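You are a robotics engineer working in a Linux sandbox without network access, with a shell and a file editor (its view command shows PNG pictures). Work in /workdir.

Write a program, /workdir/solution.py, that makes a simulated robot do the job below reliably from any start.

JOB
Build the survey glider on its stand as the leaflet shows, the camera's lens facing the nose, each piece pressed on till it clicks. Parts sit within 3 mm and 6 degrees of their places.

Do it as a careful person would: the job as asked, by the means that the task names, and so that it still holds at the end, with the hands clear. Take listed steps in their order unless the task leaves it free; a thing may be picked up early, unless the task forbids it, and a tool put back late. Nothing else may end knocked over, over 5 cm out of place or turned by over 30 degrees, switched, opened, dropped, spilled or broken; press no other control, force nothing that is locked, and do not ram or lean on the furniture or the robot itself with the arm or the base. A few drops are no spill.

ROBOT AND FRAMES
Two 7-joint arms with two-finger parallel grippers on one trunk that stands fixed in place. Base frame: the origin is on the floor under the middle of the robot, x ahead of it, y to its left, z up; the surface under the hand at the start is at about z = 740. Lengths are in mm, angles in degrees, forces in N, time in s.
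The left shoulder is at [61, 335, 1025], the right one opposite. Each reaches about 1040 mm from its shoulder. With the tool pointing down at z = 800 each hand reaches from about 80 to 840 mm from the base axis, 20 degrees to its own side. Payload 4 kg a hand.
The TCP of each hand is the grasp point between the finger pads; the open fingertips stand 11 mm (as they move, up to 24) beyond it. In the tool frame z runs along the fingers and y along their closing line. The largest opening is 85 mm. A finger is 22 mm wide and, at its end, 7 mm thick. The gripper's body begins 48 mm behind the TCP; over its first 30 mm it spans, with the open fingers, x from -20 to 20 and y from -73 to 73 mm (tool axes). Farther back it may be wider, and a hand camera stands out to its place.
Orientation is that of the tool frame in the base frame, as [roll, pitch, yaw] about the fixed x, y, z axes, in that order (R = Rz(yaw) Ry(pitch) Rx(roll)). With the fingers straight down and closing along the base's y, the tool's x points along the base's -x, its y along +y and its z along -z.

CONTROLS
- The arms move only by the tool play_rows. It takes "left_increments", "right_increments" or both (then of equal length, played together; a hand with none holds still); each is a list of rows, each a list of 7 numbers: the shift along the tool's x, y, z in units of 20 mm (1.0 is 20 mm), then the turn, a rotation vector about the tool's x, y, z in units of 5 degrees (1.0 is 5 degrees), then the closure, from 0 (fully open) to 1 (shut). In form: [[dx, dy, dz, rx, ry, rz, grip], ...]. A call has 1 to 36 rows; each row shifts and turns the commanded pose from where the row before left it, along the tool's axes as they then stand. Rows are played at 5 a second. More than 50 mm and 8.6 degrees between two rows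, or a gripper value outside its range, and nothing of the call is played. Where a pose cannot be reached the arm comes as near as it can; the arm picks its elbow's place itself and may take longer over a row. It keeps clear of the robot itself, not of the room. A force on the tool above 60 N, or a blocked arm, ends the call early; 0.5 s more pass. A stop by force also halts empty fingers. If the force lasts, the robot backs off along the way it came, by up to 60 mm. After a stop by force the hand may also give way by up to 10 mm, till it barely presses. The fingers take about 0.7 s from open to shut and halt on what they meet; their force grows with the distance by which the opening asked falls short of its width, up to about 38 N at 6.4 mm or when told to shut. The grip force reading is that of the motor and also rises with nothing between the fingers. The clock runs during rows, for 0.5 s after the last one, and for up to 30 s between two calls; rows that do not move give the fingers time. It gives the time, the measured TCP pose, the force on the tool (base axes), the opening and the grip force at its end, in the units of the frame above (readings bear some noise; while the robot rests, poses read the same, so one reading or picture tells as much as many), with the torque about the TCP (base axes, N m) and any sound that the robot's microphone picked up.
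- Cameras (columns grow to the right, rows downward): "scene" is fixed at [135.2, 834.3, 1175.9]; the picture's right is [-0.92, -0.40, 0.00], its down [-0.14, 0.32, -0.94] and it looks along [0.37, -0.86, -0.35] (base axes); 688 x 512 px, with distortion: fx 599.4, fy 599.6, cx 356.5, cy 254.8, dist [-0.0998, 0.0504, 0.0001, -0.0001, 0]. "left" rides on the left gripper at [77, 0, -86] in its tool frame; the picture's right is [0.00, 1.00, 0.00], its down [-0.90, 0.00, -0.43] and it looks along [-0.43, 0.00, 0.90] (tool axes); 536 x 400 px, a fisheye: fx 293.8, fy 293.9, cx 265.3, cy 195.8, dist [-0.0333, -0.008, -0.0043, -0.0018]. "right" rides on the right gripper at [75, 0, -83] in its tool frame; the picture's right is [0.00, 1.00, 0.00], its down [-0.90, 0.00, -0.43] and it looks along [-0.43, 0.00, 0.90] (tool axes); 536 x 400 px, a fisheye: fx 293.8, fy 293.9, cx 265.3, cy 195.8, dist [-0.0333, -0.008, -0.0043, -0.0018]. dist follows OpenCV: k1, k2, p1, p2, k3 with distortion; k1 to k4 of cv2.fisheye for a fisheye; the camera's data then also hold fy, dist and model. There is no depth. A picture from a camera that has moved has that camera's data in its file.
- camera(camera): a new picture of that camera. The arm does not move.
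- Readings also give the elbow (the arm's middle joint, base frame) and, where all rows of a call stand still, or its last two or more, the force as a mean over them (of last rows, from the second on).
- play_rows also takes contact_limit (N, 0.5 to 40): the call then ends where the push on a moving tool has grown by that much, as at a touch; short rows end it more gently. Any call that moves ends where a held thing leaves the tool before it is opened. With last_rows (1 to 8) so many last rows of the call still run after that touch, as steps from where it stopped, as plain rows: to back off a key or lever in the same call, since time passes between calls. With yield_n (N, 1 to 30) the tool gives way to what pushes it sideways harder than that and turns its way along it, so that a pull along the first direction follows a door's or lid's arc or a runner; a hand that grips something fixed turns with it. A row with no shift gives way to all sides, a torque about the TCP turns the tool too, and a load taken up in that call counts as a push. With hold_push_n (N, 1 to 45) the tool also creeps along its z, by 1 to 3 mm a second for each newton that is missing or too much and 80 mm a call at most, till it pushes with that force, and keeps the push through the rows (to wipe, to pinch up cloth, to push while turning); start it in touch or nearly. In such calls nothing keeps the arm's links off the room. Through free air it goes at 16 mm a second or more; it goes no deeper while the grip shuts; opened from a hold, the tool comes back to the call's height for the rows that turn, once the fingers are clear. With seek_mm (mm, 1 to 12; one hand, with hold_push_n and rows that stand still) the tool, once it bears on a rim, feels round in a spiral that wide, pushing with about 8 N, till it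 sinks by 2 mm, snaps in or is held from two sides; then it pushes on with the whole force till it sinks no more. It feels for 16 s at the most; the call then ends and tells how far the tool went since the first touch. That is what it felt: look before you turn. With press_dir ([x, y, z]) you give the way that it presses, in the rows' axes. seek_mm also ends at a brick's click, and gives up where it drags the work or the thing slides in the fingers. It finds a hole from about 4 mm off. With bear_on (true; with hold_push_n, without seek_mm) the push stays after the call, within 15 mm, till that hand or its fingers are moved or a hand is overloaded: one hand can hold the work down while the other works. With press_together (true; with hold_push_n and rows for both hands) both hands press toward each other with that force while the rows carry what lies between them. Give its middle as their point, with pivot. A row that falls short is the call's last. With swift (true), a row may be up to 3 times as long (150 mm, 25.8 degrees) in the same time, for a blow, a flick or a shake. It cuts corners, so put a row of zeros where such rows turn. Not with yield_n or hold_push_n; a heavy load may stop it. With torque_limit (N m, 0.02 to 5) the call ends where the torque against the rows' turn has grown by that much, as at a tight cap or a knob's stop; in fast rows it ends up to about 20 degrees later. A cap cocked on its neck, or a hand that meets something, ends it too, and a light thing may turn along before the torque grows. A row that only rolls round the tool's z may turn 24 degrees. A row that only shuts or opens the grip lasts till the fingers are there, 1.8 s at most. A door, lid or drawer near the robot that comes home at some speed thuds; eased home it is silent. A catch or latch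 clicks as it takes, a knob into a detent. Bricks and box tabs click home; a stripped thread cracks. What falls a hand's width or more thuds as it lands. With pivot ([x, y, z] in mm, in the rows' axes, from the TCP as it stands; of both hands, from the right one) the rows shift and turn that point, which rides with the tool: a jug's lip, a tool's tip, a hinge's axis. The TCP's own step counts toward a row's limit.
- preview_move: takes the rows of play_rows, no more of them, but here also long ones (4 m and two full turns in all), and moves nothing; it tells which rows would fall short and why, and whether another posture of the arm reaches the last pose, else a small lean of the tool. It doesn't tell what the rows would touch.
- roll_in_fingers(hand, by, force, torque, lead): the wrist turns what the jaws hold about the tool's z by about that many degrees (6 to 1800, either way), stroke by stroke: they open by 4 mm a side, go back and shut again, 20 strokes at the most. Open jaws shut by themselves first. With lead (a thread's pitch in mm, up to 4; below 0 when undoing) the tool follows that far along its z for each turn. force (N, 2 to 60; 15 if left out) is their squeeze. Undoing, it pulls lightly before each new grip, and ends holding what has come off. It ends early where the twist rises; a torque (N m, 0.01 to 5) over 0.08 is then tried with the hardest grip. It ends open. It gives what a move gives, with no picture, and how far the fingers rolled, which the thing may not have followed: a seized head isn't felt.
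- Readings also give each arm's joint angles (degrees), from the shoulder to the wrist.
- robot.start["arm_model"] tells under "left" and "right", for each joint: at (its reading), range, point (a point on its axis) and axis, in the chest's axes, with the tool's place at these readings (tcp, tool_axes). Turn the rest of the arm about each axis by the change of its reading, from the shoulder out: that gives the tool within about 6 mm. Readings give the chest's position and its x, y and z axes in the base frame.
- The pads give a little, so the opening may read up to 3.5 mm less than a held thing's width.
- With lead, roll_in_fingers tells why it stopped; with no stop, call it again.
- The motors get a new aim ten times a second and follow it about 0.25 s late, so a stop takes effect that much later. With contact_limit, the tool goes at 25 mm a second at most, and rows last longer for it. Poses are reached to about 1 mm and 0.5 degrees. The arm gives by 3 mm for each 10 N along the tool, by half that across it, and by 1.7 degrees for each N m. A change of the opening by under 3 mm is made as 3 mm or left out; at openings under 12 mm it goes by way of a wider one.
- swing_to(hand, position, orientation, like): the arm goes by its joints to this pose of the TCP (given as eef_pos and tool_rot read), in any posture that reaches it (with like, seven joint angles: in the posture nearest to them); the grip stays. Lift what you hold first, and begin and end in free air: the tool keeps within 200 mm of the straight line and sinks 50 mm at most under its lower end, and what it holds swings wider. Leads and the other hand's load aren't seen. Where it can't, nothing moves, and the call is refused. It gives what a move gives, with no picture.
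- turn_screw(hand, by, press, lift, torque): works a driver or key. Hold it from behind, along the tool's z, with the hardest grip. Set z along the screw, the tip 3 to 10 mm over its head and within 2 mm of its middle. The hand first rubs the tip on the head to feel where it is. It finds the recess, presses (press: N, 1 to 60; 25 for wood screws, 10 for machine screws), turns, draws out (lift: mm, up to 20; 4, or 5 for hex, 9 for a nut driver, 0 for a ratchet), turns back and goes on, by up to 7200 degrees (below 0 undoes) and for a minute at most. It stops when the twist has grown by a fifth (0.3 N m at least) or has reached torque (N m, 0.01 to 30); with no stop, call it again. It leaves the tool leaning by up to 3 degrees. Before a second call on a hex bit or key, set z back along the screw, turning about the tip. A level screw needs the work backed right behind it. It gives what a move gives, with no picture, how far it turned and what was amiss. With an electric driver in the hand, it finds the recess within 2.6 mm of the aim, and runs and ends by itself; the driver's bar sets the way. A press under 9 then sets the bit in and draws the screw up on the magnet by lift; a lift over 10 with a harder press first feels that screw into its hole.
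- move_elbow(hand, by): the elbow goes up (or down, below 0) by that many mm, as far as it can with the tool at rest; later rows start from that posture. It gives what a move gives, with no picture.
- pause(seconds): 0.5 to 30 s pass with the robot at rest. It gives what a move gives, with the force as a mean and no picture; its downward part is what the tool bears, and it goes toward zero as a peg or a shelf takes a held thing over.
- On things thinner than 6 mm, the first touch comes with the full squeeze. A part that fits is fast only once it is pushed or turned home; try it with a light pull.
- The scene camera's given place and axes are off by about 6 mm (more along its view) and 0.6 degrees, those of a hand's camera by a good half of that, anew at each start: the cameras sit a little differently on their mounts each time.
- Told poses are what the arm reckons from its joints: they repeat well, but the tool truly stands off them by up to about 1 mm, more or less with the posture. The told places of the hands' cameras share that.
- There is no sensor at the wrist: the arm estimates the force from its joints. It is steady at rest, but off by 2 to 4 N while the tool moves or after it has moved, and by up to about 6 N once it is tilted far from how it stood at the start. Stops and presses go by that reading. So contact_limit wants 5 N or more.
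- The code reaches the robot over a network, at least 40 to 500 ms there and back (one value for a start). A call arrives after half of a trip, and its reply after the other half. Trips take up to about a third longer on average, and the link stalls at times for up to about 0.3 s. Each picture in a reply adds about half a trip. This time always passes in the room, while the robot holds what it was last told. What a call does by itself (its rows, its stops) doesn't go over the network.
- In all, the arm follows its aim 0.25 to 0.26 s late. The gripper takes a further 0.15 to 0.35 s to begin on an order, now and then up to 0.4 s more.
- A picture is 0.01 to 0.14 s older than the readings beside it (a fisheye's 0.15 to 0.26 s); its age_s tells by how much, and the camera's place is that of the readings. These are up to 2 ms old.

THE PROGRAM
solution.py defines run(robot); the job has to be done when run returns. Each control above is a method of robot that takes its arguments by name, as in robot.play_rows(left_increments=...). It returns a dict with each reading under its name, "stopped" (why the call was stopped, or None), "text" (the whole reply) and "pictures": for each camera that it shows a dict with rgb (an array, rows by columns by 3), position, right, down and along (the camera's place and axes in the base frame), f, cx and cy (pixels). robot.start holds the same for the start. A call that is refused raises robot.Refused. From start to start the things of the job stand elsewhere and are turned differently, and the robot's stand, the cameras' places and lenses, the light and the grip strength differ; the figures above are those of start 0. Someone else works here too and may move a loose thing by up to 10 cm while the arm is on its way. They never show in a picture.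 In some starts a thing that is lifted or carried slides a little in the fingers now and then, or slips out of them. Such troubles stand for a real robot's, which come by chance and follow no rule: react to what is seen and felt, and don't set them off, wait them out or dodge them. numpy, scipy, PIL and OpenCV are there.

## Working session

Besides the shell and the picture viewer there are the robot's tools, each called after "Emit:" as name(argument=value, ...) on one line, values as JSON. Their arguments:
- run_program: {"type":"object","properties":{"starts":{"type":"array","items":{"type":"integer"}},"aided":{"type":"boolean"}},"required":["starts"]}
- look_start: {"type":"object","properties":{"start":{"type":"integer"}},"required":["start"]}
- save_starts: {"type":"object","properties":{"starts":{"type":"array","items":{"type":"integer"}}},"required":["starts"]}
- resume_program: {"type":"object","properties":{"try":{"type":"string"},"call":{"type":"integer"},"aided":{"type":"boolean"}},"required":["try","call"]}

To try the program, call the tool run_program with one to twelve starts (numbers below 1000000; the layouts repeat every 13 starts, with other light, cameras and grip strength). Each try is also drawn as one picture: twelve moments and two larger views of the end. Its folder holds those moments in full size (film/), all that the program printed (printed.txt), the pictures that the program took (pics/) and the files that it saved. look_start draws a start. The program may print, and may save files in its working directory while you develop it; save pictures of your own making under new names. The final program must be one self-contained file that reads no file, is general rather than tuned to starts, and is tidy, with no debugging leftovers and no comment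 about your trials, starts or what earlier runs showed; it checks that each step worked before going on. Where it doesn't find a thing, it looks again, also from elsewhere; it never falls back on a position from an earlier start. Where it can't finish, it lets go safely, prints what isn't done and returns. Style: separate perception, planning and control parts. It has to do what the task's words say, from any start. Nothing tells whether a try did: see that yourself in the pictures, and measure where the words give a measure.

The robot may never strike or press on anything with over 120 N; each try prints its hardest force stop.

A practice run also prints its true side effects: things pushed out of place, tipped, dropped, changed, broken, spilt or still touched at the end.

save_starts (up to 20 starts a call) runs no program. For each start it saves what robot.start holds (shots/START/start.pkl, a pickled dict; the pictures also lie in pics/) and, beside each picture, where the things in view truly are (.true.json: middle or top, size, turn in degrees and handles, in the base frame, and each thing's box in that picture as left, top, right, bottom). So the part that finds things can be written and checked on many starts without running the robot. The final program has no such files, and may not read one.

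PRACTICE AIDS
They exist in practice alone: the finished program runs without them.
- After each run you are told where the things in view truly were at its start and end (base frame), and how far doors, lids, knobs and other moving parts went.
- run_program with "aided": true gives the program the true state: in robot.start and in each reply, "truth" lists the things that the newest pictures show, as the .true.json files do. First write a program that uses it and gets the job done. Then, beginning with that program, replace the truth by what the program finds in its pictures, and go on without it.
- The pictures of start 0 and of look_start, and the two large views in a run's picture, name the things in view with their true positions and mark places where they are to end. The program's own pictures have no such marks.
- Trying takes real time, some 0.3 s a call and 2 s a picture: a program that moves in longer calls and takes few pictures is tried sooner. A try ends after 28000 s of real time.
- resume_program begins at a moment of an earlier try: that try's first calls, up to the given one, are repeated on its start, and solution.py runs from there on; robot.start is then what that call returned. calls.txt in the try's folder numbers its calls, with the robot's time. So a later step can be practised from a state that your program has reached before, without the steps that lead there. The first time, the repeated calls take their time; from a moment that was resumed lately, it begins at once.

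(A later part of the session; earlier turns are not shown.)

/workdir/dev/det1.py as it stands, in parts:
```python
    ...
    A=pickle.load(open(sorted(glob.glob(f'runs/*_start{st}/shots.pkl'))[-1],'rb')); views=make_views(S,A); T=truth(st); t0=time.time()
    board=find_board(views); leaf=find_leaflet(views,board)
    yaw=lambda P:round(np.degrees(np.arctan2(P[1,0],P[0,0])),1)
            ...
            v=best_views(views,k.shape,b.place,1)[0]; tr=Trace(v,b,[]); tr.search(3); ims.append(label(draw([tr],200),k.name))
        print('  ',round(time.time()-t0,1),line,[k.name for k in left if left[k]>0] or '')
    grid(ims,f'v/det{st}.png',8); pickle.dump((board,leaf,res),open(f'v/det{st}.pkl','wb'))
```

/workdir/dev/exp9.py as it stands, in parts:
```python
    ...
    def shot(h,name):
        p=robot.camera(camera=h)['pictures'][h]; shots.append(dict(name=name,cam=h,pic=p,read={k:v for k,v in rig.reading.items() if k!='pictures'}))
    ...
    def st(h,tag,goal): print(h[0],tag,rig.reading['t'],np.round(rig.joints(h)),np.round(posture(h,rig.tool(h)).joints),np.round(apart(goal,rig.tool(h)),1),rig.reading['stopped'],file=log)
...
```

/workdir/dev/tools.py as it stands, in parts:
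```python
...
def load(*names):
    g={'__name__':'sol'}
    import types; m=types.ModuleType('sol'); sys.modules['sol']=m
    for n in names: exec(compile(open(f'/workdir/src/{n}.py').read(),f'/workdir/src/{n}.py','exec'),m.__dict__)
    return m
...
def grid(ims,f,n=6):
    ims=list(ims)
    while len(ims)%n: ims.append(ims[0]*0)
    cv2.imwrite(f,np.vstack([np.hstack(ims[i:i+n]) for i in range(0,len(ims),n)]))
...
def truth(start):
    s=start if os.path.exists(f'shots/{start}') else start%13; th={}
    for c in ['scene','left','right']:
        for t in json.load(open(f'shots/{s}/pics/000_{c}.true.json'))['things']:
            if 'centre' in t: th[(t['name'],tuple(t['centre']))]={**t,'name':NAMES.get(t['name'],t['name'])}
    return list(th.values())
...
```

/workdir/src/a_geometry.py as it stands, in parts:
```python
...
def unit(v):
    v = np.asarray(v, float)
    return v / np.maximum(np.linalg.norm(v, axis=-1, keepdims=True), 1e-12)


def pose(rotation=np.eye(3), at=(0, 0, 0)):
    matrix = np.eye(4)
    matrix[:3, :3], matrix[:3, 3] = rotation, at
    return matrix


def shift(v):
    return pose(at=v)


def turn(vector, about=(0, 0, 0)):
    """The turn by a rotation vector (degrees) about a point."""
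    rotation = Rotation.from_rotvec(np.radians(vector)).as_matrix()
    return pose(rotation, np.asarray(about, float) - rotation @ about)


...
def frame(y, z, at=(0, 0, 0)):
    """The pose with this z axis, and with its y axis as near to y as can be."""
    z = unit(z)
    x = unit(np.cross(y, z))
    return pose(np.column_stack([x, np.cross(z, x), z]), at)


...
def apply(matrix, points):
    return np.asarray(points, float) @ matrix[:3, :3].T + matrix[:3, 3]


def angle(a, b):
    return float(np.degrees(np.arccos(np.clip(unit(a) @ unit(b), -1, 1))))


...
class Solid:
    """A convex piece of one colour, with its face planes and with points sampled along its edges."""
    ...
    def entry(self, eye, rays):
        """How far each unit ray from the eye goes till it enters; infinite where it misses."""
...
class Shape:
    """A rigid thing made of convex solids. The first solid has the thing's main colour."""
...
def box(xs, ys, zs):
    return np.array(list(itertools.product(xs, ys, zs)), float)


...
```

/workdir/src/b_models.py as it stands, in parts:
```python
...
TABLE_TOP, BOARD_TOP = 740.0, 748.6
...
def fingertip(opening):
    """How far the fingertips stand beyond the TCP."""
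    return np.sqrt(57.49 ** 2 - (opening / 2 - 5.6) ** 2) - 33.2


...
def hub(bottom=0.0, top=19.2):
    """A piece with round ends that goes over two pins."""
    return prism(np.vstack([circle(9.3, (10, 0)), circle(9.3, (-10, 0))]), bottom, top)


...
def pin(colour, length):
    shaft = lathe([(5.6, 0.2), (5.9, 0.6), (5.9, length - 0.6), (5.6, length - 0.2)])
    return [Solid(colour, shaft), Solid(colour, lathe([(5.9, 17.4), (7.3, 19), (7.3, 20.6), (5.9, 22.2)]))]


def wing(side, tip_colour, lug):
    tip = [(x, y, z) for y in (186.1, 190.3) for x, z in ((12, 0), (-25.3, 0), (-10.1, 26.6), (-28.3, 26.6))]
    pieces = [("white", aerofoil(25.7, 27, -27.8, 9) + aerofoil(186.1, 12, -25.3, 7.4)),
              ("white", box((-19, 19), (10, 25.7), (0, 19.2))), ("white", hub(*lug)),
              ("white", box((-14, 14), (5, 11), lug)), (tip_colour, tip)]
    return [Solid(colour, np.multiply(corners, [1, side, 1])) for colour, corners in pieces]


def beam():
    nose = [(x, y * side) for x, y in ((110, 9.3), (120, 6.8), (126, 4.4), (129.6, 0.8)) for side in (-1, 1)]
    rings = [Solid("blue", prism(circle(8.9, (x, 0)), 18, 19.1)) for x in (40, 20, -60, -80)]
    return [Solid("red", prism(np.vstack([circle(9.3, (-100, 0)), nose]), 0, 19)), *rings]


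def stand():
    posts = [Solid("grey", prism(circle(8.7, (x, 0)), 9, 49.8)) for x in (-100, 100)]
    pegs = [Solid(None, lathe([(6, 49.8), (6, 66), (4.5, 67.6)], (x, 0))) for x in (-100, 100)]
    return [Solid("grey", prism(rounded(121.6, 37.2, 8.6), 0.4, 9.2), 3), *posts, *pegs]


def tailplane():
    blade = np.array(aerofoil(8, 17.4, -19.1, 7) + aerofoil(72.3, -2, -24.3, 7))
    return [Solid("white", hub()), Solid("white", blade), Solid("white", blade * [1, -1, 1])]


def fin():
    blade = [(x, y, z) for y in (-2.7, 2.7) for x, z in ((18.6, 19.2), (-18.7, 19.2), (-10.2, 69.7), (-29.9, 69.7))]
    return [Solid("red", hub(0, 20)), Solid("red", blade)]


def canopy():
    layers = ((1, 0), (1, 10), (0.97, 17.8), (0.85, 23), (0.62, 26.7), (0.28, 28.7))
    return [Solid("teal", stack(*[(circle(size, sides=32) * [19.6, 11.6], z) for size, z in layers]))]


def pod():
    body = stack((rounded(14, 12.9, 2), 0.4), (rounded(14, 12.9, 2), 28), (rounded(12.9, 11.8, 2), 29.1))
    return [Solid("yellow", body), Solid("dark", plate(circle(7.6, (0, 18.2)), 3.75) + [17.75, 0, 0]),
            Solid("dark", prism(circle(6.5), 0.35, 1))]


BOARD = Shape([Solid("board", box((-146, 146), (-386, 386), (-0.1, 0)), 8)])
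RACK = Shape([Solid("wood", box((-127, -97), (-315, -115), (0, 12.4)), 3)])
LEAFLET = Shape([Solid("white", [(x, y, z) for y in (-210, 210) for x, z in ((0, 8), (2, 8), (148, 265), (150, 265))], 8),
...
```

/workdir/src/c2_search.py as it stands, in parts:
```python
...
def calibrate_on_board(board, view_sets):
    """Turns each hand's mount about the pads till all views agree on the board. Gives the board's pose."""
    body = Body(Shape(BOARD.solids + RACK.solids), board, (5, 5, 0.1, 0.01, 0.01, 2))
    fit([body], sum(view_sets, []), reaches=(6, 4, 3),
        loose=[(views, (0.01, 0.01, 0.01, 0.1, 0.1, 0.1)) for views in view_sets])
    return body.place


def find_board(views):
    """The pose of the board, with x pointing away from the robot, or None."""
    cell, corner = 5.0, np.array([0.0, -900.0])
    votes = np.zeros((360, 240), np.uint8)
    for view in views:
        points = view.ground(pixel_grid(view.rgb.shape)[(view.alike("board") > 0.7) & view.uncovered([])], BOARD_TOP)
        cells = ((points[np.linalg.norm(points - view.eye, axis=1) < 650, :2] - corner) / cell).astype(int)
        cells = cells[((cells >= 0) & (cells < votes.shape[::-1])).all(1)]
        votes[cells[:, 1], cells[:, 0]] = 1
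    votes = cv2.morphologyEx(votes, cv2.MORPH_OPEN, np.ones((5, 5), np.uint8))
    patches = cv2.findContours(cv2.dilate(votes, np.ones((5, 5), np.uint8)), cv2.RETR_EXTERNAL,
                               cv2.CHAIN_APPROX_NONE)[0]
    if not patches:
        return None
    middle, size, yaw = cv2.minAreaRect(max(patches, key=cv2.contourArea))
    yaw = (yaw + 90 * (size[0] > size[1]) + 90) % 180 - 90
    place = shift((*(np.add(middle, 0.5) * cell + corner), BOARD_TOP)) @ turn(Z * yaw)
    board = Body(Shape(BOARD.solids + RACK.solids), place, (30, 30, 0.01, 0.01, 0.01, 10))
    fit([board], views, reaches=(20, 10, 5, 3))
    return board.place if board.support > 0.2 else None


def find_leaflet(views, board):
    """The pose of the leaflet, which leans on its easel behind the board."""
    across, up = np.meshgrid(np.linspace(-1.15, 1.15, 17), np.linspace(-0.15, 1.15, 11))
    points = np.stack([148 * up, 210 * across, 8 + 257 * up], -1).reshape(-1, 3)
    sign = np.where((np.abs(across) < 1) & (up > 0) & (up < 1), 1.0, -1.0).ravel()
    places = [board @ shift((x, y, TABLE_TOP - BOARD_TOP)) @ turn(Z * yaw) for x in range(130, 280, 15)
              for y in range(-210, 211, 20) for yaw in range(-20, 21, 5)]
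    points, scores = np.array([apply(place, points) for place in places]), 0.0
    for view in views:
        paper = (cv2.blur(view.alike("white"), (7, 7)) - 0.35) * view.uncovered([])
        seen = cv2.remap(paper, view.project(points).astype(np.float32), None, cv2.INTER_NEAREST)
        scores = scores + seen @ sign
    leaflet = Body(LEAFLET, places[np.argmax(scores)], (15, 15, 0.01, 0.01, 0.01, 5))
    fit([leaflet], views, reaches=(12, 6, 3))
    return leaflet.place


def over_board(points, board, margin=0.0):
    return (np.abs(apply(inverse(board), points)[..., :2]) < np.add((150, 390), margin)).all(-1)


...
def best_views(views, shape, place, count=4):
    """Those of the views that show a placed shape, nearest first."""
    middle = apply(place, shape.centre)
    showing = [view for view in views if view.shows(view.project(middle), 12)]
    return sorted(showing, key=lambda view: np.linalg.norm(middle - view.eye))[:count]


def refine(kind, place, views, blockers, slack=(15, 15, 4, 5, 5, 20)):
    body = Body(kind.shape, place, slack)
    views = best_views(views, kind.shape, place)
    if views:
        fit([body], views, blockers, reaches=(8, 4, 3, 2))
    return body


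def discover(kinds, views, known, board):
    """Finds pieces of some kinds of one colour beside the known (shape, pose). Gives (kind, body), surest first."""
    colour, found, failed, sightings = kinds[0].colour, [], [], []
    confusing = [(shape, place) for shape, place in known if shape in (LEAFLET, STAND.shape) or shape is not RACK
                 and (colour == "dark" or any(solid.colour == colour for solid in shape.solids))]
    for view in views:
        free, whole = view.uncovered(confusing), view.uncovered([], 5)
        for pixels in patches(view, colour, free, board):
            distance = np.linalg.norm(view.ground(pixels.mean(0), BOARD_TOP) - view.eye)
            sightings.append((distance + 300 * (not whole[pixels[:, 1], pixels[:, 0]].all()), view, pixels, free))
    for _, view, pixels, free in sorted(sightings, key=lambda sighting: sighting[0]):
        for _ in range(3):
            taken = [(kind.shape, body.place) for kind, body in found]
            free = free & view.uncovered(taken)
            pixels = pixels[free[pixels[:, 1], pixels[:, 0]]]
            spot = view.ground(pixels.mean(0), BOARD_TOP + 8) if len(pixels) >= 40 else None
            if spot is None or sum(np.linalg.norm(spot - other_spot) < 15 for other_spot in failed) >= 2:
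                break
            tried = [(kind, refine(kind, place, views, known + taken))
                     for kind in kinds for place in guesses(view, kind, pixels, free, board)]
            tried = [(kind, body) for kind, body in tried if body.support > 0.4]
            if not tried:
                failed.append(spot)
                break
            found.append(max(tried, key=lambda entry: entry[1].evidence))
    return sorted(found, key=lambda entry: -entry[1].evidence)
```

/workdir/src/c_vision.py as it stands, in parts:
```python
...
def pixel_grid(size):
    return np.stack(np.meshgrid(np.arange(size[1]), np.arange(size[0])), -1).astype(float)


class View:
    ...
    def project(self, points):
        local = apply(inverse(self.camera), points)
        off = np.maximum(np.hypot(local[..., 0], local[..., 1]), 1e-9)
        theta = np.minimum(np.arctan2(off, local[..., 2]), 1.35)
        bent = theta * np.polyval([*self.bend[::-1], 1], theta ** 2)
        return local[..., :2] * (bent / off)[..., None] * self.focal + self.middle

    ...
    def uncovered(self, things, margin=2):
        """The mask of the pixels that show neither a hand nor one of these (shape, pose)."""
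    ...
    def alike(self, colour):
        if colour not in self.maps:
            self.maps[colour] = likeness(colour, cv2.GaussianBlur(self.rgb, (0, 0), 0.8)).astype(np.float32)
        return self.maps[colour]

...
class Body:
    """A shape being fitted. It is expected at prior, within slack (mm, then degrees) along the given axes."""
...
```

View /workdir/v/fb.png

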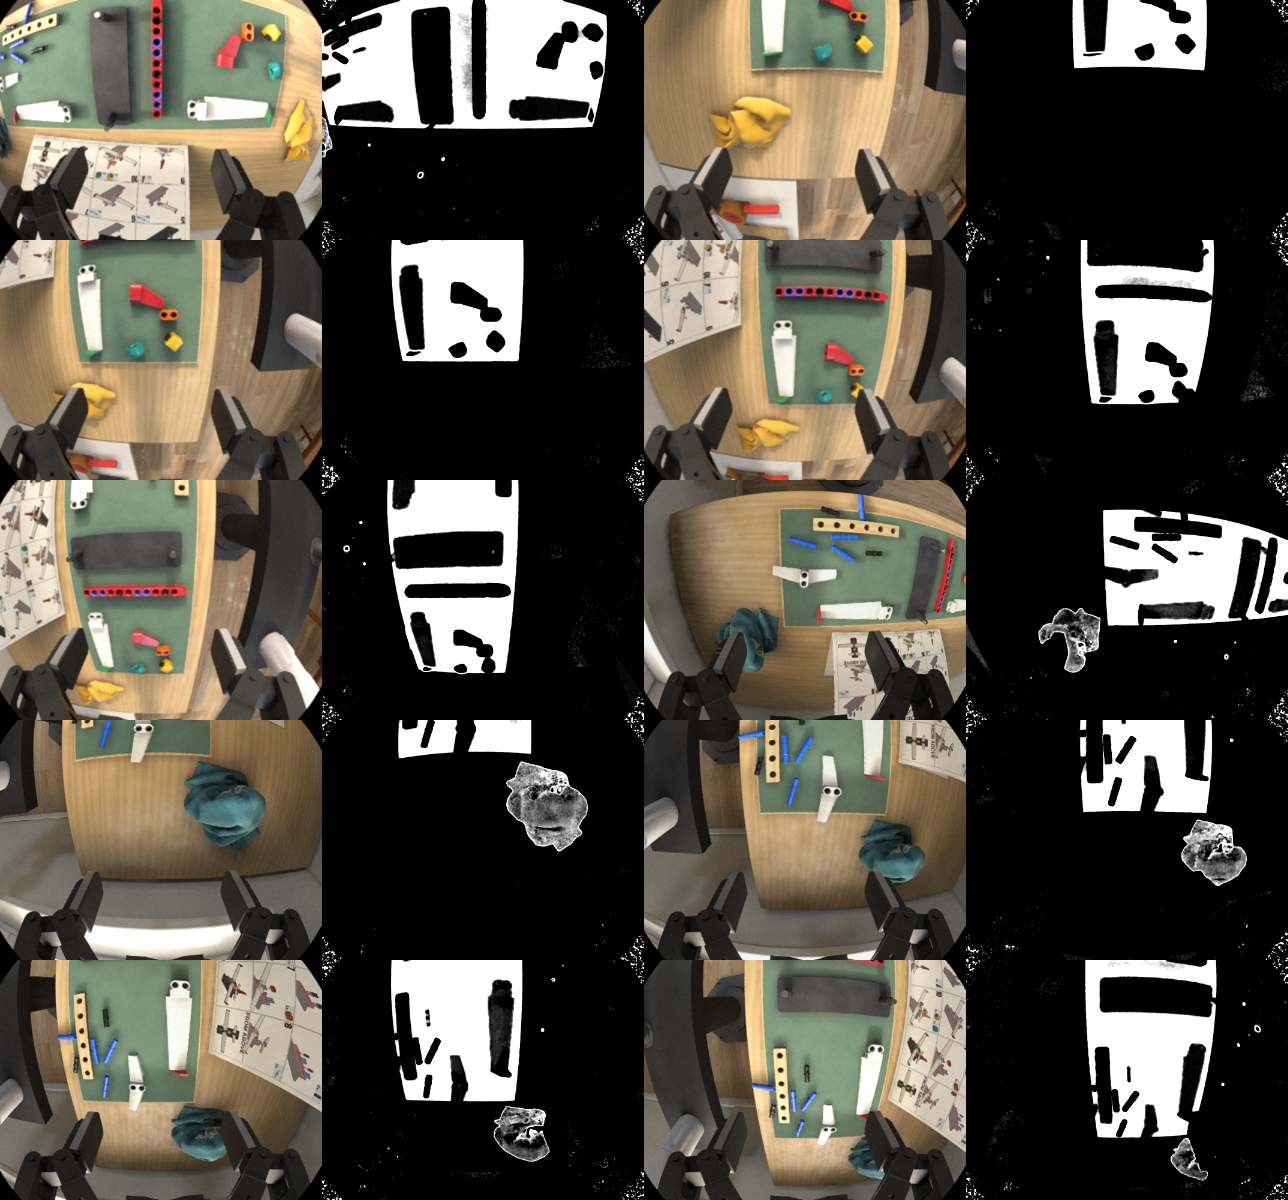

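```bash
cd /workdir; export OMP_NUM_THREADS=1; python3 - <<'E'
s=open('src/c2_search.py').read()
a=s.index('def find_board'); b=s.index('def find_leaflet')
new='''def top_view(views, colour, corner, cell, size):
    """A map of the board's plane: for each cell, how much of the views that show it see the colour there (0 to 1)."""
    cells = np.dstack([pixel_grid(size) * cell + corner, np.full(size, BOARD_TOP)])
    total, weight = np.zeros(size), np.full(size, 1e-3)
    for view in views:
        pixels = view.project(cells).astype(np.float32)
        free = view.uncovered([]).astype(np.float32)
        share = cv2.remap(free, pixels, None, cv2.INTER_NEAREST) * unit(view.eye - cells)[..., 2] ** 4
        total, weight = total + share * cv2.remap(view.alike(colour), pixels, None, cv2.INTER_LINEAR), weight + share
    return (total / weight).astype(np.float32)


def find_board(views):
    """The pose of the board, with x pointing away from the robot, or None."""
    corner, cell = np.array([0.0, -800.0]), 5.0
    green, tried = top_view(views, "board", corner, cell, (320, 220)), []
    for yaw in range(-30, 31, 2):
        points = np.dstack([(pixel_grid((201, 141)) - (70, 100)) * cell, np.zeros((201, 141))])
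        inside, near = (over_board(points, turn(Z * yaw), margin) for margin in (-4, 25))
        _, score, _, at = cv2.minMaxLoc(cv2.matchTemplate(green, (2.0 * inside - near).astype(np.float32), cv2.TM_CCORR))
        tried.append((score, shift((*(np.add(at, (70, 100)) * cell + corner), BOARD_TOP)) @ turn(Z * yaw)))
    board = Body(Shape(BOARD.solids + RACK.solids), max(tried, key=lambda entry: entry[0])[1], (30, 30, 0.01, 0.01, 0.01, 10))
    fit([board], views, reaches=(20, 10, 5, 3))
    return board.place if board.support > 0.2 else None


'''
open('src/c2_search.py','w').write(s[:a]+new+s[b:])
E
python3 dev/cal3.py
```

```text
1 [[0.5, 1.2, -0.7], [0.4, 1.4, -0.2], [0.9, 1.9, -0.5], [-0.3, 2.3, 0.0]]
  [[-0.3, 0.8, -0.6], [-0.3, 0.9, -0.1], [0.0, 0.1, -0.4], [-1.1, 0.5, 0.4]] [499.9  -9.7] [array([-0.12,  0.05, -0.24]), array([ 0.15, -0.37,  0.01])]
    [np.float64(-0.38), np.float64(-0.51), np.float64(-0.03), np.float64(-0.02), np.float64(-0.56), np.float64(-1.87), np.float64(0.95), np.float64(0.02)] 0.81
2 [[-1.6, -0.6, -2.3], [-1.4, -1.0, -2.8], [-1.3, 0.7, -2.6], [-2.3, 0.4, -2.2]]
  [[0.3, 0.6, -1.2], [0.4, 0.1, -1.0], [-0.1, -0.4, -1.2], [-1.3, -1.0, -0.2]] [649.7 -10.1] [array([ 0.42, -0.23, -0.1 ]), array([-0.3 , -0.24,  0.07])]
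    [np.float64(-0.35), np.float64(-0.78), np.float64(-0.19), np.float64(-0.34), np.float64(-2.67), np.float64(-0.95), np.float64(0.49), np.float64(-1.06)] 0.82
3 [[-0.5, -2.1, -0.7], [-1.3, -2.2, -1.4], [-2.6, 1.5, -4.0], [-2.3, 0.9, -1.9]]
  [[-0.1, -0.4, -0.6], [-1.1, -0.9, -0.4], [-1.2, -0.1, 0.5], [-1.6, 0.8, 1.4]] [449.2  -9.7] [array([ 0.02, -0.42, -0.14]), array([-0.12, -0.51, -0.14])]
    [np.float64(-0.72), np.float64(-0.42), np.float64(-0.92), np.float64(-1.43), np.float64(-0.93), np.float64(-3.21), np.float64(0.63), np.float64(0.27)] 0.76
4 [[-0.4, -0.1, -0.7], [-0.7, 0.0, -1.8], [-1.9, -1.2, -0.9], [-1.8, -1.6, -1.3]]
  [[-0.8, 0.3, -0.7], [-1.3, 0.6, -2.4], [-1.1, -1.4, -1.2], [-1.1, -1.9, -0.6]] [499.3  39. ] [array([-0.04, -0.15, -0.2 ]), array([-0.16, -0.11,  0.01])]
    [np.float64(-1.33), np.float64(-1.34), np.float64(0.07), np.float64(-0.03), np.float64(-0.76), np.float64(-1.39), np.float64(0.39), np.float64(0.48)] 0.69
5 [[1.0, -1.7, -0.8], [0.9, -1.4, -1.8], [0.4, 0.7, -1.3], [-1.7, 0.9, 2.6]]
  [[0.7, -0.8, 0.7], [0.7, -0.4, -0.1], [0.4, -0.6, -1.1], [-1.1, 1.1, 1.2]] [450.2 -59.9] [array([-0.22, -0.3 ,  0.02]), array([-0.08, -0.15, -0.55])]
    [np.float64(-0.99), np.float64(-0.73), np.float64(-0.92), np.float64(-1.19), np.float64(-1.08), np.float64(-3.22), np.float64(1.32), np.float64(-1.21)] 0.72
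6 [[-0.5, -1.3, 1.3], [-1.0, -1.0, 0.5], [0.7, -2.6, 0.2], [-0.8, -1.4, 1.8]]
  [[0.0, -0.4, 1.1], [0.0, -0.2, 0.6], [-0.8, -1.1, -0.3], [-2.1, -0.3, 0.5]] [387.4  98.6] [array([ 0.12, -0.19, -0.04]), array([0.24, 0.32, 0.14])]
    [np.float64(-0.81), np.float64(-0.41), np.float64(-0.11), np.float64(-0.03), np.float64(-1.31), np.float64(-1.55), np.float64(1.36), np.float64(-0.68)] 0.76
```

```bash
cd /workdir; export OMP_NUM_THREADS=1; sed -i 's/box((-146, 146), (-386, 386), (-0.1, 0)), 8)/box((-145.3, 145.3), (-385.5, 385.5), (-0.1, 0)), 8)/; s/box((-127, -97), (-315, -115), (0, 12.4))/box((-125.8, -99), (-315.8, -115.2), (0, 12.4))/' src/b_models.py
python3 - <<'E'
import sys; sys.path[:0]=['dev']
from tools import *
kit=set('stand,beam,long pin,short pin,fin,green-tipped wing,red-tipped wing,tailplane,wing clamp,camera pod,canopy'.split(','))
for s in list(range(13)):
    T=truth(s); st=[t for t in T if t['name']=='stand'][0]
    print(s,st['centre'],st['yaw'],[(t['name'],[round(a) for a in np.subtract(t['centre'],st['centre'])[:2]],t['size']) for t in T if t['name'] not in kit])
print(T[0])
E
(python3 dev/det1.py 1 3 4 > /tmp/d1.txt &  python3 dev/det1.py 6 5 > /tmp/d2.txt; wait); cat /tmp/d1.txt /tmp/d2.txt | cut -c1-330
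```

```text
0 [508.0, 40.0, 783.0] -90.0 [('glider board', [-8, 0], [780.0, 300.0, 21.0])]
1 [508.0, -10.0, 783.0] -90.0 [('glider board', [-8, 0], [780.0, 300.0, 21.0])]
2 [658.0, -10.0, 783.0] -90.0 [('glider board', [-8, 0], [780.0, 300.0, 21.0])]
3 [458.0, -10.0, 783.0] -90.0 [('glider board', [-8, 0], [780.0, 300.0, 21.0])]
4 [508.0, 40.0, 783.0] -90.0 [('glider board', [-8, 0], [780.0, 300.0, 21.0])]
5 [458.0, -60.0, 783.0] -90.0 [('glider board', [-8, 0], [780.0, 300.0, 21.0])]
6 [394.0, 86.0, 783.0] -95.0 [('glider board', [-6, 13], [780.0, 300.0, 21.0])]
1 board [500.3  -8.4 748.6] -0.0 leaf [682.   1. 740.] -3.9 [([500.0, -10.0, 750.0], -90.0)] 1.4
   8.0  | stand [9.5 0.8 4.7] 0.49 252 
   12.4  | green- [-0.3 -0.4 -1.3] 0.81 681 | red-ti [-0.3  2.3  0. ] 0.74 618 | tailpl [ 0.9  1.9 -0.5] 0.72 369 
   2.6  | beam [ 1.  -0.6  1.8] 0.72 744 | fin [ 0.2  1.  -1.3] 0.89 328 
   0.6  | wing c [ 0.5  1.2 -0.9] 0.78 142 
   3.1  | camera [ 0.4  1.4 -0.3] 0.75 198 
   1.3  | canopy [ 0.6 -1.   1.4] 0.74 139 
   1.7  | long p [ 0.1  1.  -1.9] 0.79 189 | long p [-1.5  1.6 -1.4] 0.72 170 | long p [-0.3  0.8 -0.5] 0.74 164 | long p [-1.1  1.3 -3.4] 0.69 148 
   10.3  | short  [-0.2  1.6 -0.5] 0.79 143 | short  [-9.5 12.  -1.7] 0.43 27 | short  EXTRA [-62.2 236.3   1.6] 0.48 24 
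3 board [448.2 -10.4 748.6] -0.2 leaf [628.  64. 740.] -4.6 [([450.0, -10.0, 750.0], -90.0)] 1.4
   10.2  | stand [-2.2 -1.   1.5] 0.61 451 
   10.2  | green- [-1.3 -3.2 -2.4] 0.86 781 | red-ti [-2.3  0.9 -1.9] 0.82 721 | tailpl [-2.6  1.5 -4.1] 0.77 378 
   2.4  | beam [-1.4 -2.  -2.3] 0.61 586 | fin [-0.6 -2.4 -0.6] 0.93 343 
   0.7  | wing c [-0.5 -2.  -0.9] 0.79 125 
   3.8  | camera [-1.2 -2.2 -1.5] 0.82 233 
   2.9  | canopy [-1.2 -2.5 -1.1] 0.67 109 
   1.6  | long p [-1.5  1.9 -1.5] 0.71 153 | long p [-3.4  1.3 -1.2] 0.71 141 | long p [-3.4  0.5  0.1] 0.67 128 | long p [-3.2  1.3 -5.3] 0.66 111 
   7.6  | short  [-1.3  3.8 -0.3] 0.90 166 | short  [-2.7  2.6 -1.8] 0.80 135 
4 board [499.1  38.9 748.6] -0.1 leaf [678.  -6. 740.] -2.8 [([500.0, 40.0, 750.0], -90.0)] 1.4
   11.2  | stand [-0.4 -2.  -3. ] 0.76 700 | stand EXTRA [ 112.2 -221.1   -9.7] 0.47 174 
   12.0  | red-ti [-1.8 -1.6 -1.3] 0.86 732 | green- [-1.3 -0.4 -2.6] 0.82 685 | tailpl [-1.9 -1.2 -0.9] 0.80 415 
   2.3  | beam [-0.8  0.8 -4.2] 0.75 822 | fin [-0.3  0.1 -1.7] 0.87 312 
   0.6  | wing c [-0.4 -0.1 -0.8] 0.77 139 
   4.3  | camera [-0.7  0.1 -1.9] 0.79 209 
   3.0  | canopy [-0.1  0.5 -3.6] 0.75 141 
   1.7  | long p [-0.9 -1.5 -2.2] 0.80 192 | long p [-2.1 -1.7 -0.5] 0.79 185 | long p [-0.7 -1.1  1.1] 0.73 161 | long p [-0.9 -2.1 -5.3] 0.75 146 
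   11.2  | short  [-1.7 -0.8 -2.1] 0.87 155 | short  [-0.4 -1.3 -0.3] 0.76 125 
6 board [388.   96.9 748.6] -0.6 leaf [587.  46. 740.] 6.4 [([388.0, 99.0, 750.0], -91.0)] 1.5
   10.5  | stand [-0.4 -0.6 -1.2] 0.66 477 
   15.6  | green- [-2.2 -0.9 -0.2] 0.84 684 | red-ti [-0.8 -1.2  1.6] 0.75 571 | tailpl [ 0.6 -2.6 -0.1] 0.78 389 
   2.5  | beam [-0.9  0.6 -1.8] 0.65 551 | fin [-2.6 -0.8 -1.3] 0.75 159 
   0.8  | wing c [-0.6 -1.3  1.1] 0.81 123 
   4.2  | camera [-1.1 -0.9  0.4] 0.76 176 
   1.3  | canopy [-1.9 -0.2 -0.6] 0.73 99 
   1.6  | long p [-0.2 -3.7 -2.5] 0.75 135 | long p [-0.  -2.5  1.3] 0.68 135 | long p [-1.   0.   1.5] 0.74 135 | long p [ 0.9 -2.4  2.1] 0.67 131 
   8.1  | short  [ 0.4 -3.6 -2.4] 0.70 96 | short  [ 2.3 -1.5  1.9] 0.60 74 
5 board [450.3 -59.3 748.6] -0.2 leaf [631. -61. 740.] -2.7 [([450.0, -60.0, 750.0], -90.0)] 1.4
   9.2  | stand [ 1.1  0.9 -0.3] 0.63 523 
   13.6  | green- [ 1.8 -1.2 -2.5] 0.87 765 | red-ti [-1.6  1.   2.4] 0.66 531 | tailpl [ 0.4  0.7 -1.4] 0.70 342 
   2.5  | beam [ 0.7 -1.5  0. ] 0.63 651 | fin [ 1.4 -1.9 -1.8] 0.90 315 
   0.6  | wing c [ 1.  -1.7 -0.9] 0.87 134 
   4.2  | camera [ 0.9 -1.4 -1.8] 0.87 255 
   4.1  | canopy [ 0.8 -1.1 -2.1] 0.76 140 
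   1.3  | long p [ 1.1  0.2 -0.5] 0.63 116 | long p [0.7 3.5 0.8] 0.82 115 | long p [0.2 3.6 2.3] 0.71 107 | long p [-1.5  2.6 -4.2] 0.68 66 
   5.4  | short  [0.9 1.3 1.8] 0.75 120 | short  [-2.2  3.3 -1.7] 0.58 49 Traceback (most recent call last):
  File "<stdin>", line 6, in <module>
KeyError: 'size'
```

```bash
cd /workdir; export OMP_NUM_THREADS=1; python3 - <<'E'
import sys; sys.path[:0]=['dev']
from tools import *
kit=set('glider board,stand,beam,long pin,short pin,fin,green-tipped wing,red-tipped wing,tailplane,wing clamp,camera pod,canopy'.split(','))
for s in list(range(13))+list(range(21,41)):
    T=truth(s); st=[t for t in T if t['name']=='stand'][0]
    o=[(t['name'],[round(a) for a in np.subtract(t['centre'],st['centre'])[:2]],t.get('size',t['centre'][2])) for t in T if t['name'] not in kit]
    if o or s<13: print(s,st['centre'],st['yaw'],o)
import pickle
A=pickle.load(open('runs/010_start1/shots.pkl','rb'))
grid([s['pic']['rgb'][:,:,::-1] for s in A if s['name']=='survey'][2:]+[s['pic']['rgb'][:,:,::-1] for s in A if s['name']=='start'][:0],'v/a.png',3)
E
```

```text
0 [508.0, 40.0, 783.0] -90.0 []
1 [508.0, -10.0, 783.0] -90.0 []
2 [658.0, -10.0, 783.0] -90.0 []
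3 [458.0, -10.0, 783.0] -90.0 []
4 [508.0, 40.0, 783.0] -90.0 []
5 [458.0, -60.0, 783.0] -90.0 []
6 [394.0, 86.0, 783.0] -95.0 []
7 [374.0, -30.0, 783.0] 89.0 [('teal t-shirt', [219, -530], 772.0)]
8 [467.0, -21.0, 783.0] -108.0 [('teal t-shirt', [226, -489], 772.0)]
9 [458.0, -10.0, 783.0] -90.0 []
10 [408.0, -60.0, 783.0] -90.0 []
11 [458.0, -60.0, 783.0] -90.0 []
12 [458.0, 40.0, 783.0] -90.0 [('teal t-shirt', [185, -500], 772.0)]
24 [458.0, -60.0, 783.0] -90.0 [('glider leaflet', [284, -116], [420.0, 193.0, 265.0])]
31 [458.0, -60.0, 783.0] -90.0 [('glider leaflet', [270, -5], [420.0, 193.0, 265.0])]
34 [467.0, -21.0, 783.0] -108.0 [('teal t-shirt', [226, -489], 772.0)]
37 [458.0, -60.0, 783.0] -90.0 [('teal t-shirt', [185, -500], 772.0)]
38 [458.0, 40.0, 783.0] -90.0 [('glider leaflet', [270, 56], [420.0, 193.0, 265.0])]
```

View /workdir/v/det1.png

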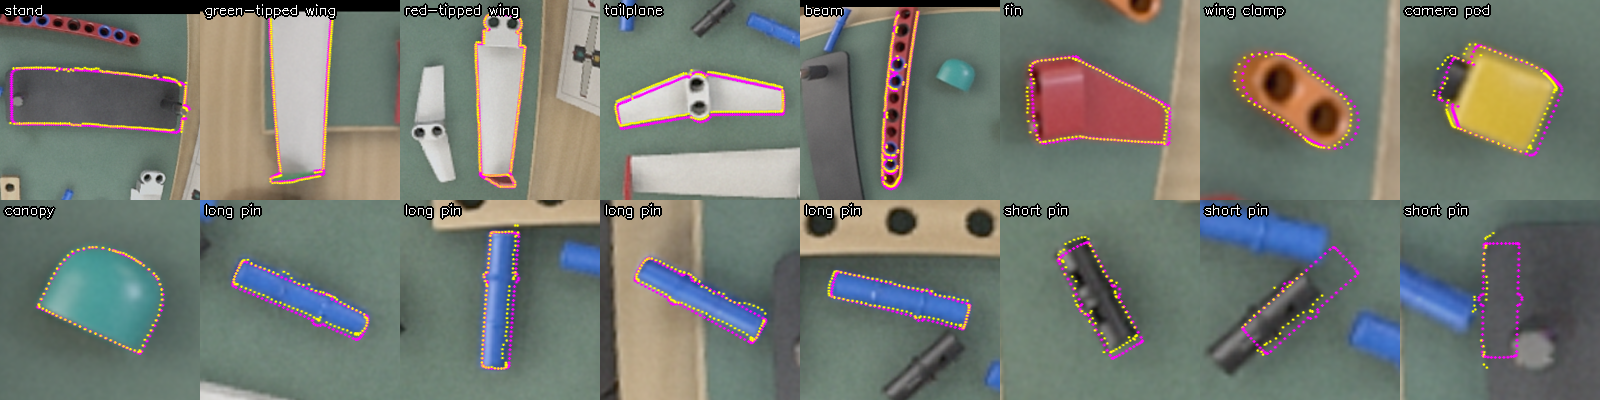

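View /workdir/v/a.png

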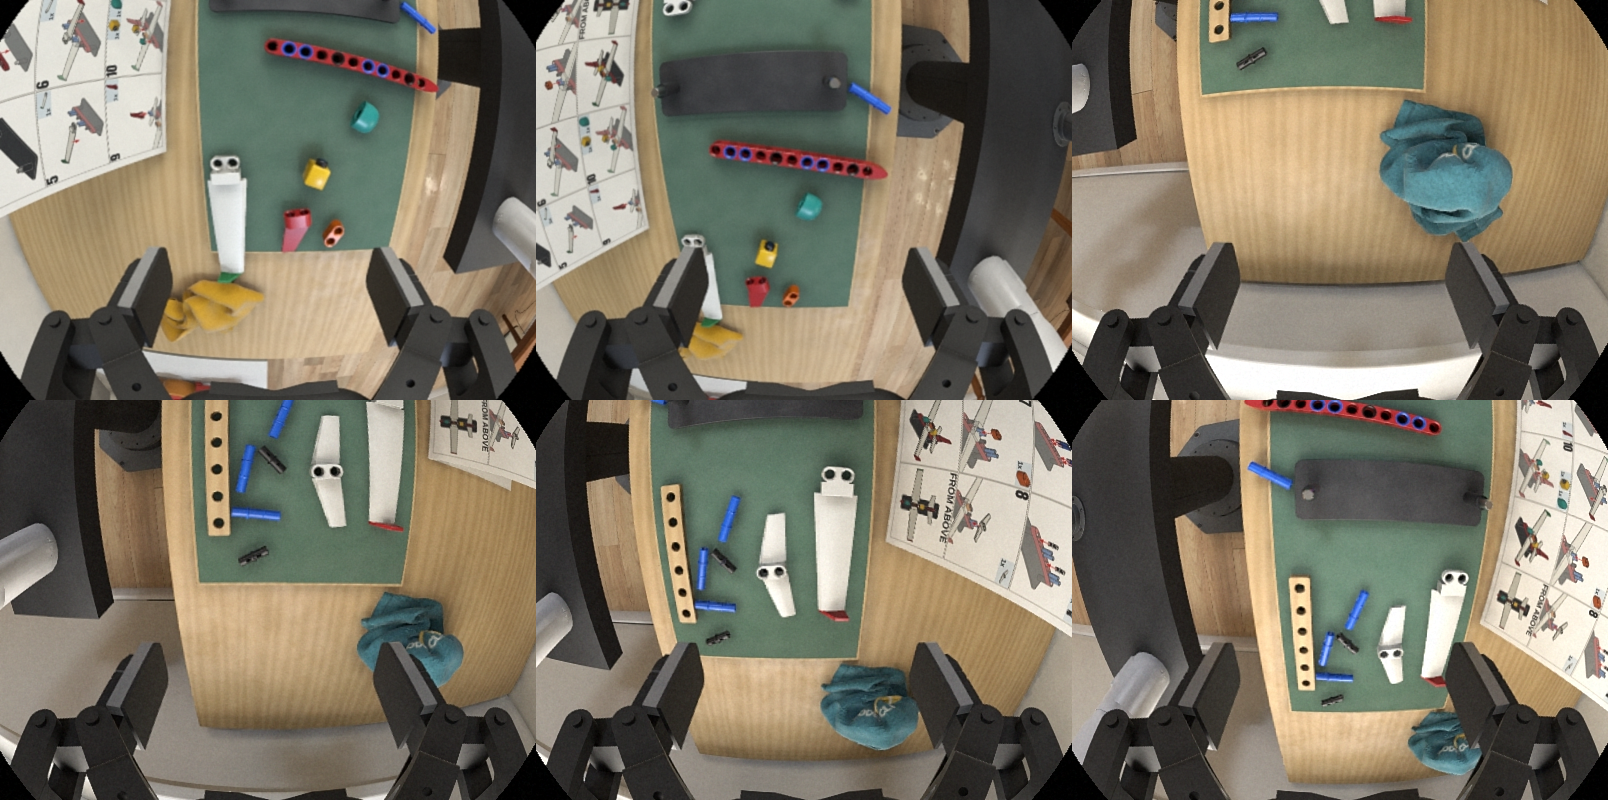

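```bash
cd /workdir; export OMP_NUM_THREADS=1; python3 - <<'E'
s=open('src/b_models.py').read()
a=s.index('BOARD = Shape(')
new='''BOARD = Shape([Solid("board", box((-145.3, 145.3), (-385.5, 385.5), (-0.1, 0)), 8)])
GROUND = Shape([Solid(None, box((-150, 150), (-390, 390), (-60, 0)), 10),
                Solid(None, box((-400, 900), (-900, 900), (-60, TABLE_TOP - BOARD_TOP)), 500)])
RACK = Shape([Solid("wood", box((-125.8, -99), (-315.8, -115.2), (0, 12.4)), 3)])
LEAFLET = Shape([Solid("white", [(x, y, z) for y in (-210, 210) for x, z in ((0, 8), (2, 8), (148, 265), (150, 265))], 8),
                 Solid(None, [(x, y, z) for y in (-210, 210) for x, z in ((3, 0), (150, 262), (195, 0))], 40)])


@dataclass(eq=False)
class Grip:
    """A way to hold a piece, in the piece's frame: the closing line, the way the fingers point and the spot
    between their tips. A firm grip will do to press the piece on."""
    closing: np.ndarray
    pointing: np.ndarray
    tips: tuple
    width: float
    cost: float = 0.0
    firm: bool = False


@dataclass(eq=False)
class Grasp:
    """A grip made definite: tool is the TCP's pose in the piece's frame. Twins of one grasp share their family."""
    grip: Grip
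    tool: np.ndarray
    cost: float
    family: tuple


@dataclass(eq=False)
class Kind:
    """A kind of piece. Its x axis points to the glider's nose, z up, and the origin is under its hole or holes.

    ups are the ways up it can lie, the usual one first; twins are the turns that leave it the same.
    """
    name: str
    shape: Shape
    ups: list
    grips: list
    twins: list = field(default_factory=lambda: [np.eye(4)])
    count: int = 1

    @property
    def colour(self):
        return self.shape.solids[0].colour

    @functools.cached_property
    def grasps(self):
        """Each grip on each twin, with the camera on either side, straight and leaning about the closing line."""
        found = {}
        for grip, lean, half, twin in itertools.product(self.grips, (0, 10, -10, 20, -20), (0, 180), self.twins):
            tips = frame(grip.closing, grip.pointing, grip.tips) @ shift(-Z * 11 * abs(np.sin(np.radians(lean))))
            tool = twin @ tips @ turn(Z * half) @ turn(Y * lean) @ shift(-Z * fingertip(grip.width))
            grasp = Grasp(grip, tool, grip.cost + abs(lean) / 30, (grip, lean, half))
            found.setdefault(tuple(tool.round(2).ravel()), grasp)
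        return list(found.values())

    def resting(self, up):
        """The pose that puts the piece this way up on z = 0, with its middle over the origin."""
        up = unit(up)
        place = turn(unit(np.cross(up, Z) + 1e-9 * X) * angle(up, Z))
        middle = apply(place, self.shape.centre)
        return shift((-middle[0], -middle[1], -apply(place, self.shape.corners)[:, 2].min())) @ place


def spins(count, flip_about=None):
    """Equal turns about z; with flip_about, also those after a turn end over end about that height."""
    turns = [turn(Z * 360 * i / count) for i in range(count)]
    return turns if flip_about is None else turns + [t @ turn(Y * 180, Z * flip_about) for t in turns]


def from_sides(closing, x, depth, z, width, cost=0.0):
    """The grips from the left and from the right whose tips reach that far beyond the piece's middle plane."""
    return [Grip(closing, side * Y, (x, side * depth, z), width, cost) for side in (-1, 1)]


def beam_grips():
    spots = ((5, 0), (-15, 0.3), (25, 0.3), (-45, 1), (55, 1))
    return ([Grip(Y, -Z, (x, 0, 4), 18.6, cost, cost < 1) for x, cost in spots]
            + [Grip(Y, Z, (x, 0, 15), 18.6, cost) for x, cost in spots]
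            + [grip for x, cost in spots for grip in from_sides(Z, x, 5.5, 9.5, 19, cost)])


def wing_grips(side):
    return [Grip(X, -Z, (0, side * 6, 4), 38.6, 0, True), Grip(X, -Z, (0, side * 11, 4), 38.6, 0.4, True),
            Grip(X, -Z, (-2.5, side * 75, 1.5), 50, 0.5), Grip(X, Z, (-2.5, side * 75, 12), 50)]


def pin_grips(length):
    return [Grip(Y, -Z, (0, 0, 23), 11.8, 0, True), Grip(Y, -Z, (4, 0, 23), 11.8, 0.3, True),
            Grip(Y, Z, (0, 0, 16.5), 11.8), Grip(Z, -Y, (0, -4, length / 2), length, 0.5),
            *[Grip(X, -Y, (0, -4.5, z), 11.8, cost) for z, cost in ((5, 0), (1, 0.3), (34, 0.2), (length - 5, 0.3))]]


STAND = Kind("stand", Shape(stand()), [Z], [], spins(2))
BEAM = Kind("beam", Shape(beam()), [Z, Y, -Y, -Z], beam_grips())
GREEN_WING = Kind("green-tipped wing", Shape(wing(-1, "green", (0, 9.8))), [Z, (0, -0.04, -1)], wing_grips(-1))
RED_WING = Kind("red-tipped wing", Shape(wing(1, "red", (9.8, 19.6))), [Z, (0, 0.04, -1)], wing_grips(1))
TAILPLANE = Kind("tailplane", Shape(tailplane()), [Z, (0, 0.24, -1), (0, -0.24, -1)],
                 [Grip(Y, -Z, (0, 0, 8.5), 18.6, 0, True), Grip(X, -Z, (0, 0, 4), 38.6, 0.8, True),
                  Grip(X, Z, (0, 0, 14), 38.6)])
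FIN = Kind("fin", Shape(fin()), [(0, 1, -0.125), (0, -1, -0.125), Z],
           [Grip(Y, -Z, (0, 0, 5), 18.6, 0, True), Grip(Y, -Z, (-3, 0, 21.5), 5.4, 0.3, True),
            *from_sides(X, 0, 6.5, 7, 38.6), *from_sides(Z, -12, 3, 34.8, 69.7, 0.5)])
CLAMP = Kind("wing clamp", Shape([Solid("orange", hub())]), [Z, Y],
             [Grip(Y, -Z, (0, 0, 4), 18.6, 0, True), Grip(X, -Z, (0, 0, 4), 38.6, 0.8, True),
              Grip(X, -Y, (0, -6, 6), 38.6), Grip(Z, -Y, (0, -6, 9.6), 19.2, 0.3)], spins(2, 9.6))
POD = Kind("camera pod", Shape(pod()), [Z, Y, -Y, X, -Z],
           [Grip(Y, -Z, (0, 0, 5), 25.8, 0, True), Grip(Y, -Z, (0, 0, 15), 25.8, 0.6, True),
            Grip(X, -Z, (3.75, 0, 8), 35.5, 0.5), Grip(X, Z, (3.75, 0, 24), 35.5), Grip(Y, Z, (0, 0, 10), 25.8, 0.5),
            Grip(Y, -X, (-9, 0, -1), 25.8), Grip(Z, -X, (-9, 0, 14.7), 28.7, 0.3),
            *from_sides(X, 3.75, 7, 12, 35.5), *from_sides(Z, 0, 8, 14.7, 28.7, 0.3)])
CANOPY = Kind("canopy", Shape(canopy()), [(0, 1, -0.05), Z, -Z],
              [Grip(Y, -Z, (0, 0, 3), 23.2, 0, True), Grip(Y, -Z, (0, 0, 7), 23.2, 0.3, True),
               Grip(X, -Y, (0, -7, 7), 39.2), Grip(Z, -Y, (0, -7, 14.3), 28.7, 0.5), Grip(X, Z, (0, 0, 17), 39.2)], spins(2))
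LONG_PIN = Kind("long pin", Shape(pin("blue", 59.6)), [(0, 1, -0.038), Z, -Z], pin_grips(59.6), spins(4), 4)
SHORT_PIN = Kind("short pin", Shape(pin("dark", 39.6)), [Y, Z], pin_grips(39.6), spins(4, 19.8), 2)
KINDS = [STAND, GREEN_WING, RED_WING, TAILPLANE, BEAM, FIN, CLAMP, POD, CANOPY, LONG_PIN, SHORT_PIN]


@dataclass(eq=False)
class Step:
    """A line of the leaflet: a piece, its seat in the beam's frame and how far it slides on to get there."""
    name: str
    kind: Kind
    seat: tuple
    stroke: float


def hole(number, height=0.0):
    return 100.0 - 20 * number, 0.0, height


POST_HEIGHT = 50.3
STEPS = [Step("beam on the stand", BEAM, hole(5), 17.6),
         *[Step(f"long pin in hole {n}", LONG_PIN, hole(n), 20) for n in (3, 4, 8, 9)],
         *[Step(f"short pin in hole {n}", SHORT_PIN, hole(n), 20) for n in (1, 6)],
         Step("green-tipped wing", GREEN_WING, hole(3.5, 20), 40),
         Step("red-tipped wing", RED_WING, hole(3.5, 20), 30),
         Step("wing clamp", CLAMP, hole(3.5, 40), 20),
         Step("tailplane", TAILPLANE, hole(8.5, 20), 40),
         Step("fin", FIN, hole(8.5, 40), 20),
         Step("canopy", CANOPY, hole(1, 20), 20),
         Step("camera pod", POD, hole(6, 20), 20)]
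'''
open('src/b_models.py','w').write(s[:a]+new)

s=open('src/c2_search.py').read()
a=s.index('def refine('); b=s.index('def discover(')
new='''def refine(kind, place, views, blockers, slack=(15, 15, 4, 5, 5, 20)):
    """The fitted body of a piece that lies near a pose."""
    body = Body(kind.shape, place, slack)
    views = best_views(views, kind.shape, place)
    if views:
        fit([body], views, blockers, reaches=(8, 4, 3, 2))
    return body


def end_over_end(kind, place):
    """The pose of a pin with its ends changed over."""
    return place @ turn(Y * 180, kind.shape.centre)


def remeasure(kind, place, views, blockers):
    """Like refine, but also tries the poses that a fit can't reach: slid along the piece, or a long pin reversed."""
    best = refine(kind, place, views, blockers)
    lengthwise = np.eye(3)[np.ptp(kind.shape.corners, axis=0).argmax()]
    for slide in (10, -10):
        if best.support < 0.7:
            rival = refine(kind, best.place @ shift(slide * lengthwise), views, blockers)
            best = rival if rival.evidence > best.evidence + 3 else best
    if kind is LONG_PIN:
        rival = refine(kind, end_over_end(kind, best.place), views, blockers)
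        best = rival if rival.evidence > best.evidence + 3 else best
    return best


'''
s=s[:a]+new+s[b:]
s=s.replace('''            tried = [(kind, body) for kind, body in tried if body.support > 0.4]
            if not tried:
                failed.append(spot)
                break
            found.append(max(tried, key=lambda entry: entry[1].evidence))
''','''            kind, body = max(tried, key=lambda entry: entry[1].evidence, default=(None, None))
            if tried and body.support > 0.3:
                body = remeasure(kind, body.place, views, known + taken)
            if not tried or body.support < 0.42:
                failed.append(spot)
                break
            found.append((kind, body))
''')
open('src/c2_search.py','w').write(s)
s=open('dev/det1.py').read()
s=s.replace("board=find_board(views); leaf","board=find_board(views); board=calibrate_on_board(board,[[v for v in views if v.shot['cam']==h] for h in('left','right')]); leaf")
s=s.replace("""{e.round(1)} {b.support:.2f} {b.evidence:.0f}\"""","""{np.linalg.norm(e):.0f} {b.support:.2f}{' up%.0f'%b.place[2,2] if 'pin' in k.name and abs(b.place[2,2])>.5 else ''}\"""")
s=s.replace("print('  ',round(time.time()-t0,1),line,[k.name for k in left if left[k]>0] or '')","print(f' ({time.time()-t0:.0f}s)',line,[k.name for k in left if left[k]>0] or '',end='')").replace("grid(ims","print(); grid(ims")
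open('dev/det1.py','w').write(s)
E
(python3 dev/det1.py 1 3 4 > /tmp/d1.txt &  python3 dev/det1.py 6 5 2 > /tmp/d2.txt; wait); cat /tmp/d1.txt /tmp/d2.txt
```

```text
1 board [499.5  -9.9 748.5] 0.0 leaf [681.   3. 740.] -3.7 [([500.0, -10.0, 750.0], -90.0)] 1.6
 (8s)  | stand 2 0.72  (13s)  | red-ti 1 0.93 | green- 2 0.88 | tailpl 1 0.93  (3s)  | beam 1 0.81 | fin 1 0.93  (1s)  | wing c 1 0.87  (3s)  | camera 1 0.82  (2s)  | canopy 1 0.90  (2s)  | long p 0 0.91 | long p 2 0.87 | long p 1 0.82 | long p 2 0.74  (12s)  | short  1 0.87 | short  1 0.84 | short  EXTRA 755 0.43 
3 board [449.6  -9.6 748.4] -0.0 leaf [630.  68. 740.] -4.2 [([450.0, -10.0, 750.0], -90.0)] 1.6
 (12s)  | stand 2 0.75  (11s)  | red-ti 2 0.90 | green- 2 0.86 | tailpl 1 0.83  (3s)  | beam 1 0.68 | fin 1 0.92  (1s)  | wing c 2 0.78  (4s)  | camera 2 0.81  (4s)  | canopy 3 0.69  (2s)  | long p 0 0.77 | long p 1 0.79 | long p 2 0.71 | long p 2 0.71  (9s)  | short  2 0.94 | short  1 0.82 
4 board [499.7  38.9 748.3] -0.0 leaf [679.  -7. 740.] -2.8 [([500.0, 40.0, 750.0], -90.0)] 1.4
 (12s)  | stand 3 0.73 | stand EXTRA 249 0.48  (12s)  | red-ti 2 0.89 | green- 3 0.84 | tailpl 2 0.84  (2s)  | beam 3 0.77 | fin 2 0.87  (1s)  | wing c 1 0.79  (4s)  | camera 2 0.80  (4s)  | canopy 5 0.78  (2s)  | long p 2 0.85 | long p 3 0.81 | long p 4 0.85 | long p 1 0.77  (13s)  | short  3 0.89 | short  2 0.81 
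6 board [387.9  98.5 748.5] -0.8 leaf [586.  47. 740.] 5.9 [([388.0, 99.0, 750.0], -91.0)] 1.6
 (12s)  | stand 1 0.77  (17s)  | red-ti 2 0.91 | green- 1 0.88 | tailpl 1 0.92  (3s)  | beam 1 0.76 | fin 1 0.85  (1s)  | wing c 1 0.85  (4s)  | camera 0 0.83  (2s)  | canopy 2 0.83  (3s)  | long p 2 0.82 | long p 2 0.81 | long p 2 0.73 | long p 1 0.73  (10s)  | short  3 0.91 | short  1 0.69 
5 board [450.9 -59.7 748.3] -0.0 leaf [631. -60. 740.] -2.4 [([450.0, -60.0, 750.0], -90.0)] 1.6
 (10s)  | stand 2 0.68  (13s)  | red-ti 2 0.89 | green- 1 0.88 | tailpl 2 0.81  (3s)  | beam 1 0.74 | fin 1 0.92  (1s)  | wing c 2 0.83  (4s)  | camera 1 0.85  (5s)  | canopy 2 0.77  (3s)  | long p 1 0.84 | long p 3 0.92 | long p 6 0.74 | long p 6 0.81 up1  (8s)  | short  2 0.93 | short  3 0.61 
2 board [649.2 -10.1 748.4] 0.0 leaf [821. -16. 740.] -0.6 [([650.0, -10.0, 750.0], -90.0)] 1.5
 (11s)  | stand 1 0.71  (25s)  | red-ti 2 0.94 | tailpl 1 0.94 | tailpl EXTRA 459 0.51 | tailpl EXTRA 488 0.44 ['green-tipped wing'] (3s)  | beam 1 0.79 | fin 1 0.85  (1s)  | wing c 2 0.94  (3s)  | camera 1 0.88  (3s)  | canopy 2 0.94  (2s)  | long p 1 0.89 | long p 3 0.88 | long p 1 0.91 | long p 1 0.83  (8s)  | short  1 0.93 | short  2 0.81 | short  EXTRA 480 0.61 | short  EXTRA 480 0.60 up1 | short  EXTRA 4 0.47 up1 
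```

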